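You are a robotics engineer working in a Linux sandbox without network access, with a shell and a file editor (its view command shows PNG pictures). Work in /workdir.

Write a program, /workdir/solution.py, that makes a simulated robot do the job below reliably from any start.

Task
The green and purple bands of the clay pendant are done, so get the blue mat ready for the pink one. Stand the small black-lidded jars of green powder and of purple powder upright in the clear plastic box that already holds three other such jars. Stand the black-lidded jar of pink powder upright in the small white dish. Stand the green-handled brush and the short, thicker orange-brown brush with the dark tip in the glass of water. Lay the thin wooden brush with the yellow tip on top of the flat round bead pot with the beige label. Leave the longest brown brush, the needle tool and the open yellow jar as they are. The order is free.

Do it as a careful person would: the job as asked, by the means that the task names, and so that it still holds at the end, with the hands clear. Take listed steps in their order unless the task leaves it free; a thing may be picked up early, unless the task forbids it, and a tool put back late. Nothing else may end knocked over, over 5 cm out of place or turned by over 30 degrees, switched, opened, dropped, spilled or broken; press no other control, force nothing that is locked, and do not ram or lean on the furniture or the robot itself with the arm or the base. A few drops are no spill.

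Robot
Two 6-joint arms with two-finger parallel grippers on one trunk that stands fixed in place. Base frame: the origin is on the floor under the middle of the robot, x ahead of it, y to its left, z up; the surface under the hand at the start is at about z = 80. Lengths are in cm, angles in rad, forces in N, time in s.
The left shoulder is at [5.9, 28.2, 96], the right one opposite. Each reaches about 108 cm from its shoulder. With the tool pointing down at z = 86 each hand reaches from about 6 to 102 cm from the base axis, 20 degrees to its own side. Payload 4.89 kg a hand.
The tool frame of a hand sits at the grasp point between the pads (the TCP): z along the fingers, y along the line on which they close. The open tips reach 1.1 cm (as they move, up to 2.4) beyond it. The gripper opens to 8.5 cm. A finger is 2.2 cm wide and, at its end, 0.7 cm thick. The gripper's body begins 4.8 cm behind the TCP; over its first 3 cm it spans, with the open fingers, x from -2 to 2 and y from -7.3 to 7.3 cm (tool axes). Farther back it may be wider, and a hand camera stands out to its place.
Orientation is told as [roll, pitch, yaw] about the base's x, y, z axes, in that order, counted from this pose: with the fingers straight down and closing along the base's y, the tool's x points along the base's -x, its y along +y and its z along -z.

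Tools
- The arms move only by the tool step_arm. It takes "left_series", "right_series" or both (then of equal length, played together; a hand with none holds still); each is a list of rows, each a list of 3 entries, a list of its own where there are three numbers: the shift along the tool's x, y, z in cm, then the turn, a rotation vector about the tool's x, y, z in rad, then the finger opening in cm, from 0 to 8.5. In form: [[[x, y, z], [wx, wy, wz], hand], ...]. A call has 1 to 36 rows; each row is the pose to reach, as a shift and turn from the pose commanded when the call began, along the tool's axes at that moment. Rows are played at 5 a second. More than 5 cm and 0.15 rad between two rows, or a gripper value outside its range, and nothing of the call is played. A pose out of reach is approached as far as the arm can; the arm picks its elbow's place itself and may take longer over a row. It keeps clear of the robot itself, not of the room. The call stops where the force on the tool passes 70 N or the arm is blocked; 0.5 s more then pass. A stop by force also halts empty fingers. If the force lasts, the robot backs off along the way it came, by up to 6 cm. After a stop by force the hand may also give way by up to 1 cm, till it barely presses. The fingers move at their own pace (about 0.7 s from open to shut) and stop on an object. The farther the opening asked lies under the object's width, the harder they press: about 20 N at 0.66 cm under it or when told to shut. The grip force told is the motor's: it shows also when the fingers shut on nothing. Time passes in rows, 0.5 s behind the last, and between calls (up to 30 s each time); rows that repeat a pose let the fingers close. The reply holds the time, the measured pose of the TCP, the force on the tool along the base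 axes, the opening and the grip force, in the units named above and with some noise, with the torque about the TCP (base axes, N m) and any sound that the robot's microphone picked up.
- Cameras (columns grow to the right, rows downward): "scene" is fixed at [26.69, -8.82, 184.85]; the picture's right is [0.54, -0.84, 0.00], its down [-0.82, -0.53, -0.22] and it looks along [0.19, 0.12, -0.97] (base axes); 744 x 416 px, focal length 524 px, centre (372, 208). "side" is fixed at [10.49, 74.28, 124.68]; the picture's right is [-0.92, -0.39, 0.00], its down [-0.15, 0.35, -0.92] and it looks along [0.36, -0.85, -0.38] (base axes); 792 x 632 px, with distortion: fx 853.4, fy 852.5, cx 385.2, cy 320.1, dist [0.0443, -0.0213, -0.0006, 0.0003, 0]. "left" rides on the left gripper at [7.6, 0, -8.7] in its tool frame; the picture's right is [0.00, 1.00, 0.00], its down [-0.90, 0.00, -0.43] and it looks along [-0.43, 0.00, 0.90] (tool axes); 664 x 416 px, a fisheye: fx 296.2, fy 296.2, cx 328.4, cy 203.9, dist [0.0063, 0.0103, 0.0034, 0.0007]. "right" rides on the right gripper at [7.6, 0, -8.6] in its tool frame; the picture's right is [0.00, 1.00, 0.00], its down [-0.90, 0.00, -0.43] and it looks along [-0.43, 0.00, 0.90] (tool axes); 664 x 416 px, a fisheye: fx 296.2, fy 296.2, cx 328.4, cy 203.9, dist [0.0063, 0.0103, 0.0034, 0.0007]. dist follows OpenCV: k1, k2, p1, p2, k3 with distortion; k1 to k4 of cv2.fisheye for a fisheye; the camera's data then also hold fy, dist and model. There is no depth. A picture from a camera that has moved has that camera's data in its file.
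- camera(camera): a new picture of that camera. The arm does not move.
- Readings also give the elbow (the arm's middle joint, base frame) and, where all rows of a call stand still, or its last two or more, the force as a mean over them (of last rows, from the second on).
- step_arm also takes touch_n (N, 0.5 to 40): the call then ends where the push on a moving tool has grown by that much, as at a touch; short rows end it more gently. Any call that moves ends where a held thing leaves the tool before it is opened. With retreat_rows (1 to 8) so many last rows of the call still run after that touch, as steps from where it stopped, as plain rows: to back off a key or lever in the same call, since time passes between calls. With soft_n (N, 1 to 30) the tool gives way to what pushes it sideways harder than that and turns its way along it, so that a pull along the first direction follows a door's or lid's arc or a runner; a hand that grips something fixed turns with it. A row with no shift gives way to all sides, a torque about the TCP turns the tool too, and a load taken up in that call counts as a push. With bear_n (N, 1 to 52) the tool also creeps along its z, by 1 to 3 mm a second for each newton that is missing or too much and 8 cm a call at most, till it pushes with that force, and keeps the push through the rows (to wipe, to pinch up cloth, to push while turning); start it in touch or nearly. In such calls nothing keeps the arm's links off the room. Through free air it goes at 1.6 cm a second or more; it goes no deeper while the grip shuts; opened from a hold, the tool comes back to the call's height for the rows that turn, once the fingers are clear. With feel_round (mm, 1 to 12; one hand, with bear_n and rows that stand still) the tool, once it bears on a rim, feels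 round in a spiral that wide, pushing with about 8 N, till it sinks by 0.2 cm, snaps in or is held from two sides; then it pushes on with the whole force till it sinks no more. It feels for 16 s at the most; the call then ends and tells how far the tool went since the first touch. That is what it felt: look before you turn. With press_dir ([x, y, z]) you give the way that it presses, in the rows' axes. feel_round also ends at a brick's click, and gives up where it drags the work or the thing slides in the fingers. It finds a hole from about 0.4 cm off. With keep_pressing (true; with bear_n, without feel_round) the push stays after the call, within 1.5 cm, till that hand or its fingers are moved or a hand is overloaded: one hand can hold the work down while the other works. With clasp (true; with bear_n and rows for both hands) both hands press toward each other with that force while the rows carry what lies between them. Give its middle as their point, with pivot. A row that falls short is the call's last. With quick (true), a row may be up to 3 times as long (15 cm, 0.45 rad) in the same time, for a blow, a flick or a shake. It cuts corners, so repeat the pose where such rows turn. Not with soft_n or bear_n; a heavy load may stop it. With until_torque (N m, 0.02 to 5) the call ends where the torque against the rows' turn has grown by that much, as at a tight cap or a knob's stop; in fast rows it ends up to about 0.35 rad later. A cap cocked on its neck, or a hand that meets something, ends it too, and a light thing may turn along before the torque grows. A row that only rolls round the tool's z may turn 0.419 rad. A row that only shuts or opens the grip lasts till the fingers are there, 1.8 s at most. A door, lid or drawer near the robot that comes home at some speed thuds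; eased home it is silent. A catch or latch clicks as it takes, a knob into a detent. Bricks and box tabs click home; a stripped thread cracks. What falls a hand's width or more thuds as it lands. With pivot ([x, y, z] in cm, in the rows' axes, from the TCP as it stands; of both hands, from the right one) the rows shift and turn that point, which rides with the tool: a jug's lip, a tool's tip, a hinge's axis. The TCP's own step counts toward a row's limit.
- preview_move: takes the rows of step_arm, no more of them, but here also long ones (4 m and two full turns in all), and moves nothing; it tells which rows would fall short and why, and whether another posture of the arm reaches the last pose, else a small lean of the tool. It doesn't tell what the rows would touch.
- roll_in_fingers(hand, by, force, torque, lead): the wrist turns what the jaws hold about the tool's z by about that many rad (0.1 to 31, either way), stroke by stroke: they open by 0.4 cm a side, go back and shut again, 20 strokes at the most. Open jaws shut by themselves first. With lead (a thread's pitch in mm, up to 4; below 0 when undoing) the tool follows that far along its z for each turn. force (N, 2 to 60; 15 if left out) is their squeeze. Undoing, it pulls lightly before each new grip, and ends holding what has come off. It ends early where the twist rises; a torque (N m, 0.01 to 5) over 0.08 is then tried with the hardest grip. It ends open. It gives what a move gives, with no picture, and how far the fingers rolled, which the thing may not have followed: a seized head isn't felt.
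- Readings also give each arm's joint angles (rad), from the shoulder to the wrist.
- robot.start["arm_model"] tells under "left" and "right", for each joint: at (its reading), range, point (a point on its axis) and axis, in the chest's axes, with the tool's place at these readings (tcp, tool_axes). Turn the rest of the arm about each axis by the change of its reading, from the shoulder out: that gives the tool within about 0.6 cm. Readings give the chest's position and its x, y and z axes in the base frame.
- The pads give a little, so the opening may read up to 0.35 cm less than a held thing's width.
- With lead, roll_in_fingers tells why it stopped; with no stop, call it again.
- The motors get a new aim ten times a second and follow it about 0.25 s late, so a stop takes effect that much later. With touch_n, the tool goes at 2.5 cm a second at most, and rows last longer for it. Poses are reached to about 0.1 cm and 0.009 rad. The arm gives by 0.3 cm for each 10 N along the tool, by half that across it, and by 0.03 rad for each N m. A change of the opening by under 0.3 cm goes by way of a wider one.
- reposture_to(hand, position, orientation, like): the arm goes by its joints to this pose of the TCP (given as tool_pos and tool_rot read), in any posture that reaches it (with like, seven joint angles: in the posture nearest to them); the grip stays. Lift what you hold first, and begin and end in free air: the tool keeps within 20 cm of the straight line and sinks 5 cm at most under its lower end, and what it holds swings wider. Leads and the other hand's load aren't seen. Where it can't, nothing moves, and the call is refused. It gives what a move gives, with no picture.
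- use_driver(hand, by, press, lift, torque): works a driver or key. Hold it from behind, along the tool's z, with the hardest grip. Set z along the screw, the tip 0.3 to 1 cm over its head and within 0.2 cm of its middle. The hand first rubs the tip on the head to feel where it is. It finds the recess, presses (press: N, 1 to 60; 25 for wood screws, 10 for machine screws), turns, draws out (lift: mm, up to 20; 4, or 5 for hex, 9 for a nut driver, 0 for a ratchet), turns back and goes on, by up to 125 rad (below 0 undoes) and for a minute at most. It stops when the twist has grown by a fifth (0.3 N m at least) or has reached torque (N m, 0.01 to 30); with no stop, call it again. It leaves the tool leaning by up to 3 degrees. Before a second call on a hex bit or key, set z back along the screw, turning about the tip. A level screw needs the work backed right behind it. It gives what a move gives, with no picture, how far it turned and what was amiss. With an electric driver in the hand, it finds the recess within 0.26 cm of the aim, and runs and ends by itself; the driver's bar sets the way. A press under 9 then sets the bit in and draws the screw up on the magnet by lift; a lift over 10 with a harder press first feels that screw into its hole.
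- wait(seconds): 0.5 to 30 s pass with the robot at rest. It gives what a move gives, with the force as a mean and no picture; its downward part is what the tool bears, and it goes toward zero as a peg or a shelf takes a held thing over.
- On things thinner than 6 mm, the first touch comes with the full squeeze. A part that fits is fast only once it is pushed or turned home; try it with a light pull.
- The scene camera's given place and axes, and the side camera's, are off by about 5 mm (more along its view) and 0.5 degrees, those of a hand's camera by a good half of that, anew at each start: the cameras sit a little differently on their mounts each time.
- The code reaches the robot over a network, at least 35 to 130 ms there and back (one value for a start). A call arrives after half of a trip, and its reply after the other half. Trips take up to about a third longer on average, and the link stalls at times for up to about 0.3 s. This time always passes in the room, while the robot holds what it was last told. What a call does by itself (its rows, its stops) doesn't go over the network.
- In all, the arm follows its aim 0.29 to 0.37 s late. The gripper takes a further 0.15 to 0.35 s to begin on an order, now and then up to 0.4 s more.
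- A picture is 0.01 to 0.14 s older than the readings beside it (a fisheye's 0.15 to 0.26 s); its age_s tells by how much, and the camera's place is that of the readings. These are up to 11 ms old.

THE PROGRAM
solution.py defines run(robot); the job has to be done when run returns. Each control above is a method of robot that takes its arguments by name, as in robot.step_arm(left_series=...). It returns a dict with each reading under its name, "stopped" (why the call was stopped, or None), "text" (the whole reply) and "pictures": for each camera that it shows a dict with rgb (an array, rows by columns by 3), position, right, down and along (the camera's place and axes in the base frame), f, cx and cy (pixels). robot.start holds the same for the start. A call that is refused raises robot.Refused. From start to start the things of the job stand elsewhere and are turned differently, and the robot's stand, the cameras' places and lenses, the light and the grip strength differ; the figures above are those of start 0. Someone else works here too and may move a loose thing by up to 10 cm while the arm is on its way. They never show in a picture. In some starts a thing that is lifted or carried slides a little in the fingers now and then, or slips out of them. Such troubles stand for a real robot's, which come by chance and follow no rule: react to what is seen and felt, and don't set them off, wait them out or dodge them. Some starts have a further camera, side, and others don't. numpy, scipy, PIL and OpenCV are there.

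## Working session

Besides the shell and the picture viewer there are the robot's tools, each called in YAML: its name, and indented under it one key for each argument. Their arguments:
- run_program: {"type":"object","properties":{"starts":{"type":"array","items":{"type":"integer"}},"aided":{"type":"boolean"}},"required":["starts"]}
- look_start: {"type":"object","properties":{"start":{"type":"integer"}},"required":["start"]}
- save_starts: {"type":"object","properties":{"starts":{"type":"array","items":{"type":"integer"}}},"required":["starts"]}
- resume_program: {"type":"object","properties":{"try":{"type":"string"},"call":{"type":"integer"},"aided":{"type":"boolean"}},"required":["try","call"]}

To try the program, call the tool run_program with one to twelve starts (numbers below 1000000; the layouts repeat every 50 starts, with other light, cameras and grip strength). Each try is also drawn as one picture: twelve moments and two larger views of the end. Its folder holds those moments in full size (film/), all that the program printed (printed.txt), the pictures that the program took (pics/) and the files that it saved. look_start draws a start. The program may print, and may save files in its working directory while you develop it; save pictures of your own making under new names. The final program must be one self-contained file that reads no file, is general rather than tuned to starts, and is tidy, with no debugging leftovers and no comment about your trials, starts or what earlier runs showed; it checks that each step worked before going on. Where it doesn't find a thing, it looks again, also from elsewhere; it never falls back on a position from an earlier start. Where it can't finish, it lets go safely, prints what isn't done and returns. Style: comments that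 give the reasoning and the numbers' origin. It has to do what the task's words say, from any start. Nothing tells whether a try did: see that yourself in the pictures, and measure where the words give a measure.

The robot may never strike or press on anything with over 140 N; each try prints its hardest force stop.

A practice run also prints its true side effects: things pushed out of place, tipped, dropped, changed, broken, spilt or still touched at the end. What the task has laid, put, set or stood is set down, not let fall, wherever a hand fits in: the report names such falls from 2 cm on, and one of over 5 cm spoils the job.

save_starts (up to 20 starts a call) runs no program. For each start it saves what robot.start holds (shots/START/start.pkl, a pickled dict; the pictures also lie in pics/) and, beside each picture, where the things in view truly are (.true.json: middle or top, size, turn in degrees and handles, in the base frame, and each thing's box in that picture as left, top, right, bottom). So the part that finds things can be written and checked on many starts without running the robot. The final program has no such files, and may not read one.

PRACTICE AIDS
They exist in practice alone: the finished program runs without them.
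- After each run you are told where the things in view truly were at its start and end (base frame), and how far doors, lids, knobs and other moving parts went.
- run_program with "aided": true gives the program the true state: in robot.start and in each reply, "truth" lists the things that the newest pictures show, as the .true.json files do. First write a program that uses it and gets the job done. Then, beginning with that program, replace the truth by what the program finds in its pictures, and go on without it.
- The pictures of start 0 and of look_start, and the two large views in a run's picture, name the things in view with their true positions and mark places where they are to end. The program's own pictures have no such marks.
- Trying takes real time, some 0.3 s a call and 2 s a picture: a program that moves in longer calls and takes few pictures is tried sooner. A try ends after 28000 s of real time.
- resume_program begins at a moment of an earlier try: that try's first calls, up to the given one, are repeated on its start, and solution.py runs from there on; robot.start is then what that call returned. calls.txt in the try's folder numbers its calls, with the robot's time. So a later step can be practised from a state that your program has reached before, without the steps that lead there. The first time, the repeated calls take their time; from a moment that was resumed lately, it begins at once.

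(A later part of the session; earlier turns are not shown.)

run_program:
  starts: [100,103,106,109,112,115,118,121]
  aided: true

```text
start 100: the program ran to its end; ended at 403 s after 198 calls; force stops 0; side effects: none; picture: runs/022_start100/film.png
truly, at the start (base frame, cm): green mica jar middle [60.0, -8.0, 81.8], turned 35.0 degrees; clear pigment box top [68.9, -25.6, 80.1], turned -116.0 degrees; purple mica jar middle [55.3, 24.9, 81.8], turned 92.0 degrees; pink mica jar middle [60.5, 18.1, 81.8], turned 28.0 degrees; mixing dish top [47.1, 25.3, 80.5], turned 11.0 degrees; thin paint brush middle [47.4, 6.7, 80.4], turned -69.0 degrees; water cup top [44.5, -6.9, 80.6], turned -90.0 degrees; round paint brush middle [41.2, 6.5, 80.4], turned 92.0 degrees; bead pot middle [57.2, 1.6, 80.7], turned 67.0 degrees; short paint brush middle [44.2, 4.5, 80.4], turned -79.0 degrees; purple mica jar lid middle [55.3, 24.9, 83.0], turned 92.0 degrees; mixing dish middle [47.1, 25.3, 81.5], turned 11.0 degrees; green mica jar lid middle [60.0, -8.0, 83.0], turned 35.0 degrees; pink mica jar lid middle [60.5, 18.1, 83.0], turned 28.0 degrees; glitter pot lid middle [52.9, -7.2, 80.9], turned -70.0 degrees; gold mica jar lid middle [63.8, -26.5, 83.0], turned -13.0 degrees
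truly, at the end (base frame, cm): green mica jar middle [71.9, -25.9, 81.8], turned 25.0 degrees; clear pigment box top [68.9, -25.7, 80.1], turned -116.0 degrees; purple mica jar middle [71.4, -21.5, 81.8], turned 142.0 degrees; pink mica jar middle [47.1, 25.4, 82.2], turned 27.0 degrees; mixing dish top [47.1, 25.3, 80.5], turned 11.0 degrees; thin paint brush middle [41.5, -6.3, 88.0], turned 2.0 degrees; water cup top [44.5, -6.9, 80.6], turned -90.0 degrees; round paint brush middle [57.2, 1.5, 81.8], turned 95.0 degrees; bead pot middle [57.2, 1.6, 80.7], turned 67.0 degrees; short paint brush middle [41.7, -7.0, 87.8], turned 0.0 degrees; glaze pot lid middle [58.0, -45.5, 84.3], turned 166.0 degrees; paper wipe middle [46.8, -52.8, 80.6]; clay scrap middle [54.0, -34.4, 84.6], turned 168.0 degrees; glaze pot middle [58.0, -45.5, 82.3], turned 166.0 degrees; clear plastic bag middle [53.8, -34.3, 84.5]; clay scrap middle [53.8, -34.6, 83.9], turned -124.0 degrees

start 103: the program ran to its end; ended at 429 s after 198 calls; force stops 0; side effects: none; picture: runs/022_start103/film.png
truly, at the start (base frame, cm): green mica jar middle [60.0, -8.0, 81.8], turned 35.0 degrees; clear pigment box top [68.9, -25.6, 80.1], turned -116.0 degrees; purple mica jar middle [55.3, 24.9, 81.8], turned 92.0 degrees; pink mica jar middle [60.5, 18.1, 81.8], turned 28.0 degrees; mixing dish top [42.9, 20.9, 80.5], turned -90.0 degrees; thin paint brush middle [47.4, 6.7, 80.4], turned -69.0 degrees; water cup top [44.5, -6.9, 80.6], turned -90.0 degrees; round paint brush middle [41.2, 6.5, 80.4], turned 92.0 degrees; bead pot middle [57.2, 1.6, 80.7], turned 67.0 degrees; short paint brush middle [44.2, 4.5, 80.4], turned -79.0 degrees; green mica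 jar lid middle [60.0, -8.0, 83.0], turned 35.0 degrees; long paint brush middle [49.9, -10.8, 80.5], turned -7.0 degrees; glitter pot lid middle [52.9, -7.2, 80.9], turned -70.0 degrees; brush water glass middle [44.5, -6.8, 83.9], turned -90.0 degrees; glitter pot middle [52.9, -7.2, 80.6], turned -70.0 degrees; gold mica jar lid middle [63.8, -26.5, 83.0], turned -13.0 degrees
truly, at the end (base frame, cm): green mica jar middle [72.2, -25.2, 81.8], turned 25.0 degrees; clear pigment box top [68.9, -25.6, 80.1], turned -116.0 degrees; purple mica jar middle [71.4, -21.0, 81.8], turned 157.0 degrees; pink mica jar middle [42.8, 21.0, 82.3], turned 27.0 degrees; mixing dish top [42.9, 20.9, 80.5], turned -90.0 degrees; thin paint brush middle [41.6, -7.5, 88.0], turned 3.0 degrees; water cup top [44.5, -6.9, 80.6], turned -90.0 degrees; round paint brush middle [57.2, 1.5, 81.8], turned 95.0 degrees; bead pot middle [57.2, 1.6, 80.7], turned 67.0 degrees; short paint brush middle [41.7, -6.7, 87.8], turned 0.0 degrees; glaze pot lid middle [58.0, -45.5, 84.3], turned 166.0 degrees; paper wipe middle [46.8, -52.8, 80.6]; clay scrap middle [54.0, -34.4, 84.6], turned 168.0 degrees; glaze pot middle [58.0, -45.5, 82.3], turned 166.0 degrees; clear plastic bag middle [53.8, -34.3, 84.5]; clay scrap middle [53.8, -34.6, 83.9], turned -124.0 degrees

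start 106: the program ran to its end; ended at 420 s after 199 calls; force stops 0; side effects: none; picture: runs/022_start106/film.png
truly, at the start (base frame, cm): green mica jar middle [60.0, -3.0, 81.8], turned 35.0 degrees; clear pigment box top [68.9, -20.6, 80.1], turned -116.0 degrees; purple mica jar middle [55.3, 29.9, 81.8], turned 92.0 degrees; pink mica jar middle [60.5, 23.1, 81.8], turned 28.0 degrees; mixing dish top [45.5, 30.7, 80.5], turned 35.0 degrees; thin paint brush middle [47.4, 11.7, 80.4], turned -69.0 degrees; water cup top [44.5, -1.9, 80.7], turned -90.0 degrees; round paint brush middle [41.2, 11.5, 80.4], turned 92.0 degrees; bead pot middle [57.2, 6.6, 80.7], turned 67.0 degrees; short paint brush middle [44.2, 9.5, 80.4], turned -79.0 degrees; gold mica jar lid middle [63.8, -21.5, 83.0], turned -13.0 degrees; silver mica jar lid middle [67.3, -17.1, 81.9], turned 163.0 degrees; silver mica jar middle [66.9, -18.3, 81.9], turned 163.0 degrees; copper mica jar lid middle [67.7, -21.5, 81.9], turned -155.0 degrees; gold mica jar middle [63.8, -21.5, 81.8], turned -13.0 degrees; copper mica jar middle [68.2, -22.6, 81.9], turned -155.0 degrees
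truly, at the end (base frame, cm): green mica jar middle [71.9, -20.8, 81.8], turned 24.0 degrees; clear pigment box top [68.9, -20.7, 80.1], turned -116.0 degrees; purple mica jar middle [71.4, -16.6, 81.8], turned 156.0 degrees; pink mica jar middle [45.4, 30.7, 82.2], turned 28.0 degrees; mixing dish top [45.5, 30.7, 80.5], turned 35.0 degrees; thin paint brush middle [41.6, -1.3, 88.0], turned 0.0 degrees; water cup top [44.5, -1.9, 80.6], turned -90.0 degrees; round paint brush middle [57.3, 6.7, 81.8], turned 95.0 degrees; bead pot middle [57.2, 6.6, 80.7], turned 67.0 degrees; short paint brush middle [41.7, -1.8, 87.8], turned -1.0 degrees; paper wipe middle [46.8, -47.8, 80.6]; glaze pot lid middle [58.0, -40.5, 84.3], turned 166.0 degrees; round clay blank middle [46.8, -59.2, 80.7], turned -90.0 degrees; glaze pot middle [58.0, -40.5, 82.3], turned 166.0 degrees; baking tile middle [50.0, -62.5, 80.3], turned -87.0 degrees; clay scrap middle [54.0, -29.4, 84.6], turned 168.0 degrees

start 109: the program ran to its end; ended at 427 s after 198 calls; force stops 0; side effects: none; picture: runs/022_start109/film.png
truly, at the start (base frame, cm): green mica jar middle [60.0, -13.0, 81.8], turned 35.0 degrees; clear pigment box top [68.9, -30.6, 80.1], turned -116.0 degrees; purple mica jar middle [55.3, 19.9, 81.8], turned 92.0 degrees; pink mica jar middle [60.5, 13.1, 81.8], turned 28.0 degrees; mixing dish top [47.3, 20.9, 80.5], turned -21.0 degrees; thin paint brush middle [47.4, 1.7, 80.4], turned -69.0 degrees; water cup top [44.5, -11.9, 80.6], turned -90.0 degrees; round paint brush middle [41.2, 1.5, 80.4], turned 92.0 degrees; bead pot middle [57.2, -3.4, 80.7], turned 67.0 degrees; short paint brush middle [44.2, -0.5, 80.4], turned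 -79.0 degrees; gold mica jar lid middle [63.8, -31.5, 83.0], turned -13.0 degrees; green mica jar lid middle [60.0, -13.0, 83.0], turned 35.0 degrees; purple mica jar lid middle [55.3, 19.9, 83.0], turned 92.0 degrees; clay scrap middle [54.0, -39.4, 84.6], turned 168.0 degrees; silver mica jar lid middle [67.3, -27.1, 81.9], turned 163.0 degrees; silver mica jar middle [66.9, -28.3, 81.9], turned 163.0 degrees
truly, at the end (base frame, cm): green mica jar middle [71.9, -30.9, 81.8], turned 25.0 degrees; clear pigment box top [68.9, -30.6, 80.1], turned -116.0 degrees; purple mica jar middle [71.3, -26.5, 81.8], turned 141.0 degrees; pink mica jar middle [47.2, 20.8, 82.2], turned 29.0 degrees; mixing dish top [47.3, 20.9, 80.5], turned -21.0 degrees; thin paint brush middle [41.6, -11.2, 88.0], turned -2.0 degrees; water cup top [44.5, -11.9, 80.6], turned -90.0 degrees; round paint brush middle [57.3, -3.5, 81.8], turned 95.0 degrees; bead pot middle [57.2, -3.4, 80.7], turned 67.0 degrees; short paint brush middle [41.7, -12.0, 87.8], turned -1.0 degrees; glaze pot lid middle [58.0, -50.5, 84.3], turned 166.0 degrees; clay scrap middle [54.0, -39.4, 84.6], turned 168.0 degrees; clear plastic bag middle [53.8, -39.3, 84.5]; clay scrap middle [53.8, -39.6, 83.9], turned -124.0 degrees; clay scrap middle [54.2, -39.3, 83.2], turned -170.0 degrees; paper wipe middle [46.8, -57.8, 80.6]

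start 112: the program ran to its end; ended at 419 s after 198 calls; force stops 0; side effects: none; picture: runs/022_start112/film.png
truly, at the start (base frame, cm): green mica jar middle [60.0, -3.0, 81.8], turned 35.0 degrees; clear pigment box top [68.9, -20.6, 80.1], turned -116.0 degrees; purple mica jar middle [55.3, 29.9, 81.8], turned 92.0 degrees; pink mica jar middle [60.5, 23.1, 81.8], turned 28.0 degrees; mixing dish top [46.4, 30.7, 80.5], turned -67.0 degrees; thin paint brush middle [47.4, 11.7, 80.4], turned -69.0 degrees; water cup top [44.5, -1.9, 80.6], turned -90.0 degrees; round paint brush middle [41.2, 11.5, 80.4], turned 92.0 degrees; bead pot middle [57.2, 6.6, 80.7], turned 67.0 degrees; short paint brush middle [44.2, 9.5, 80.4], turned -79.0 degrees; gold mica jar lid middle [63.8, -21.5, 83.0], turned -13.0 degrees; silver mica jar lid middle [67.3, -17.1, 81.9], turned 163.0 degrees; silver mica jar middle [66.9, -18.3, 81.9], turned 163.0 degrees; green mica jar lid middle [60.0, -3.0, 83.0], turned 35.0 degrees; copper mica jar lid middle [67.7, -21.5, 81.9], turned -155.0 degrees; gold mica jar middle [63.8, -21.5, 81.8], turned -13.0 degrees
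truly, at the end (base frame, cm): green mica jar middle [72.0, -20.8, 81.8], turned 25.0 degrees; clear pigment box top [68.9, -20.7, 80.1], turned -116.0 degrees; purple mica jar middle [71.6, -16.4, 81.8], turned 155.0 degrees; pink mica jar middle [46.4, 30.8, 82.2], turned 28.0 degrees; mixing dish top [46.4, 30.7, 80.5], turned -67.0 degrees; thin paint brush middle [41.6, -1.2, 88.0], turned -1.0 degrees; water cup top [44.5, -1.9, 80.6], turned -90.0 degrees; round paint brush middle [57.2, 6.6, 81.8], turned 95.0 degrees; bead pot middle [57.2, 6.6, 80.7], turned 67.0 degrees; short paint brush middle [41.7, -1.8, 87.8], turned 0.0 degrees; paper wipe middle [46.8, -47.8, 80.6]; glaze pot lid middle [58.0, -40.5, 84.3], turned 166.0 degrees; round clay blank middle [46.8, -59.2, 80.7], turned -90.0 degrees; glaze pot middle [58.0, -40.5, 82.3], turned 166.0 degrees; baking tile middle [50.0, -62.5, 80.3], turned -87.0 degrees; clay scrap middle [54.0, -29.4, 84.6], turned 168.0 degrees

start 115: the program ran to its end; ended at 413 s after 199 calls; force stops 0; side effects: none; picture: runs/022_start115/film.png
truly, at the start (base frame, cm): green mica jar middle [60.0, -7.9, 81.8], turned 35.0 degrees; clear pigment box top [68.9, -25.6, 80.1], turned -116.0 degrees; purple mica jar middle [55.3, 24.9, 81.8], turned 92.0 degrees; pink mica jar middle [60.5, 18.1, 81.8], turned 28.0 degrees; mixing dish top [44.4, 26.1, 80.5], turned -177.0 degrees; thin paint brush middle [47.4, 6.7, 80.4], turned -69.0 degrees; water cup top [44.5, -6.9, 80.7], turned -90.0 degrees; round paint brush middle [41.2, 6.5, 80.4], turned 92.0 degrees; bead pot middle [57.2, 1.6, 80.7], turned 67.0 degrees; short paint brush middle [44.2, 4.5, 80.4], turned -79.0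 degrees; purple mica jar lid middle [55.3, 24.9, 83.0], turned 92.0 degrees; pink mica jar lid middle [60.5, 18.1, 83.0], turned 28.0 degrees; mixing dish middle [44.4, 26.1, 81.5], turned -177.0 degrees; clay scrap middle [54.0, -34.4, 84.6], turned 168.0 degrees; clear plastic bag middle [53.8, -34.3, 84.5]; oval clay pendant middle [50.0, 17.3, 80.3], turned -60.0 degrees
truly, at the end (base frame, cm): green mica jar middle [72.2, -25.5, 81.8], turned 24.0 degrees; clear pigment box top [68.9, -25.6, 80.1], turned -116.0 degrees; purple mica jar middle [71.4, -21.2, 81.8], turned 156.0 degrees; pink mica jar middle [44.4, 26.2, 82.2], turned 27.0 degrees; mixing dish top [44.4, 26.1, 80.5], turned -177.0 degrees; thin paint brush middle [41.6, -7.4, 88.0], turned 0.0 degrees; water cup top [44.5, -6.9, 80.6], turned -90.0 degrees; round paint brush middle [57.1, 1.6, 81.8], turned 95.0 degrees; bead pot middle [57.2, 1.6, 80.7], turned 67.0 degrees; short paint brush middle [41.7, -6.7, 87.8], turned 0.0 degrees; glaze pot lid middle [58.0, -45.5, 84.3], turned 166.0 degrees; paper wipe middle [46.8, -52.8, 80.6]; clay scrap middle [54.0, -34.4, 84.6], turned 168.0 degrees; glaze pot middle [58.0, -45.5, 82.3], turned 166.0 degrees; clear plastic bag middle [53.8, -34.3, 84.5]; clay scrap middle [53.8, -34.6, 83.9], turned -124.0 degrees

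start 118: the program ran to its end; ended at 424 s after 198 calls; force stops 0; side effects: none; picture: runs/022_start118/film.png
truly, at the start (base frame, cm): green mica jar middle [60.0, -8.0, 81.8], turned 35.0 degrees; clear pigment box top [68.9, -25.6, 80.1], turned -116.0 degrees; purple mica jar middle [55.3, 24.9, 81.8], turned 92.0 degrees; pink mica jar middle [60.5, 18.1, 81.8], turned 28.0 degrees; mixing dish top [46.9, 25.8, 80.5], turned 95.0 degrees; thin paint brush middle [47.4, 6.7, 80.4], turned -69.0 degrees; water cup top [44.5, -6.9, 80.6], turned -90.0 degrees; round paint brush middle [41.2, 6.5, 80.4], turned 92.0 degrees; bead pot middle [57.2, 1.6, 80.7], turned 67.0 degrees; short paint brush middle [44.2, 4.5, 80.4], turned -79.0 degrees; gold mica jar lid middle [63.8, -26.5, 83.0], turned -13.0 degrees; silver mica jar lid middle [67.3, -22.1, 81.9], turned 163.0 degrees; silver mica jar middle [66.9, -23.3, 81.9], turned 163.0 degrees; gold mica jar middle [63.8, -26.5, 81.8], turned -13.0 degrees; copper mica jar lid middle [67.7, -26.5, 81.9], turned -155.0 degrees; green mica jar lid middle [60.0, -8.0, 83.0], turned 35.0 degrees
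truly, at the end (base frame, cm): green mica jar middle [72.1, -25.6, 81.8], turned 22.0 degrees; clear pigment box top [68.9, -25.6, 80.1], turned -116.0 degrees; purple mica jar middle [71.8, -21.6, 81.8], turned 142.0 degrees; pink mica jar middle [46.8, 25.9, 82.2], turned 28.0 degrees; mixing dish top [46.9, 25.8, 80.5], turned 95.0 degrees; thin paint brush middle [41.6, -6.3, 88.0], turned 0.0 degrees; water cup top [44.5, -6.9, 80.6], turned -90.0 degrees; round paint brush middle [57.2, 1.7, 81.8], turned 95.0 degrees; bead pot middle [57.2, 1.6, 80.7], turned 67.0 degrees; short paint brush middle [41.7, -6.9, 87.8], turned -2.0 degrees; glaze pot lid middle [58.0, -45.5, 84.3], turned 166.0 degrees; paper wipe middle [46.8, -52.8, 80.6]; clay scrap middle [54.0, -34.4, 84.6], turned 168.0 degrees; glaze pot middle [58.0, -45.5, 82.3], turned 166.0 degrees; clear plastic bag middle [53.8, -34.3, 84.5]; clay scrap middle [53.8, -34.6, 83.9], turned -124.0 degrees

start 121: the program ran to its end; ended at 422 s after 198 calls; force stops 0; side effects: none; picture: runs/022_start121/film.png
truly, at the start (base frame, cm): green mica jar middle [65.0, -8.0, 81.8], turned 35.0 degrees; clear pigment box top [73.9, -25.7, 80.1], turned -116.0 degrees; purple mica jar middle [60.3, 24.9, 81.8], turned 92.0 degrees; pink mica jar middle [65.5, 18.1, 81.8], turned 28.0 degrees; mixing dish top [52.8, 26.3, 80.5], turned 1.0 degrees; thin paint brush middle [52.4, 6.7, 80.4], turned -69.0 degrees; water cup top [49.5, -6.9, 80.6], turned -90.0 degrees; round paint brush middle [46.2, 6.5, 80.4], turned 92.0 degrees; bead pot middle [62.2, 1.6, 80.7], turned 67.0 degrees; short paint brush middle [49.2, 4.5, 80.4], turned -79.0 degrees; purple mica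 jar lid middle [60.3, 24.9, 83.0], turned 92.0 degrees; brush water glass middle [49.5, -6.8, 83.9], turned -90.0 degrees; pink mica jar lid middle [65.5, 18.1, 83.0], turned 28.0 degrees; mixing dish middle [52.8, 26.3, 81.5], turned 1.0 degrees; green mica jar lid middle [65.0, -8.0, 83.0], turned 35.0 degrees; long paint brush middle [54.9, -10.8, 80.5], turned -7.0 degrees
truly, at the end (base frame, cm): green mica jar middle [77.2, -25.6, 81.8], turned 26.0 degrees; clear pigment box top [73.9, -25.7, 80.1], turned -116.0 degrees; purple mica jar middle [77.0, -21.3, 81.8], turned 141.0 degrees; pink mica jar middle [52.7, 26.3, 82.2], turned 28.0 degrees; mixing dish top [52.8, 26.3, 80.5], turned 1.0 degrees; thin paint brush middle [46.6, -6.1, 88.0], turned -3.0 degrees; water cup top [49.5, -6.9, 80.6], turned -90.0 degrees; round paint brush middle [62.2, 1.5, 81.8], turned 95.0 degrees; bead pot middle [62.2, 1.6, 80.7], turned 67.0 degrees; short paint brush middle [46.7, -6.8, 87.8], turned -1.0 degrees; paper wipe middle [51.8, -52.8, 80.6]; glaze pot lid middle [63.0, -45.5, 84.3], turned 166.0 degrees; clay scrap middle [59.0, -34.4, 84.6], turned 168.0 degrees; clear plastic bag middle [58.8, -34.3, 84.5]; clay scrap middle [58.8, -34.6, 83.9], turned -124.0 degrees; round clay blank middle [51.8, -64.2, 80.7], turned -90.0 degrees
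```

```bash
cd /workdir && for d in runs/022_*; do echo "$d: $(cat $d/printed.txt | tr '\n' '|')"; done
```

```text
runs/022_start100: 
runs/022_start103: 
runs/022_start106: 
runs/022_start109: 
runs/022_start112: 
runs/022_start115: 
runs/022_start118: 
runs/022_start121: 
```

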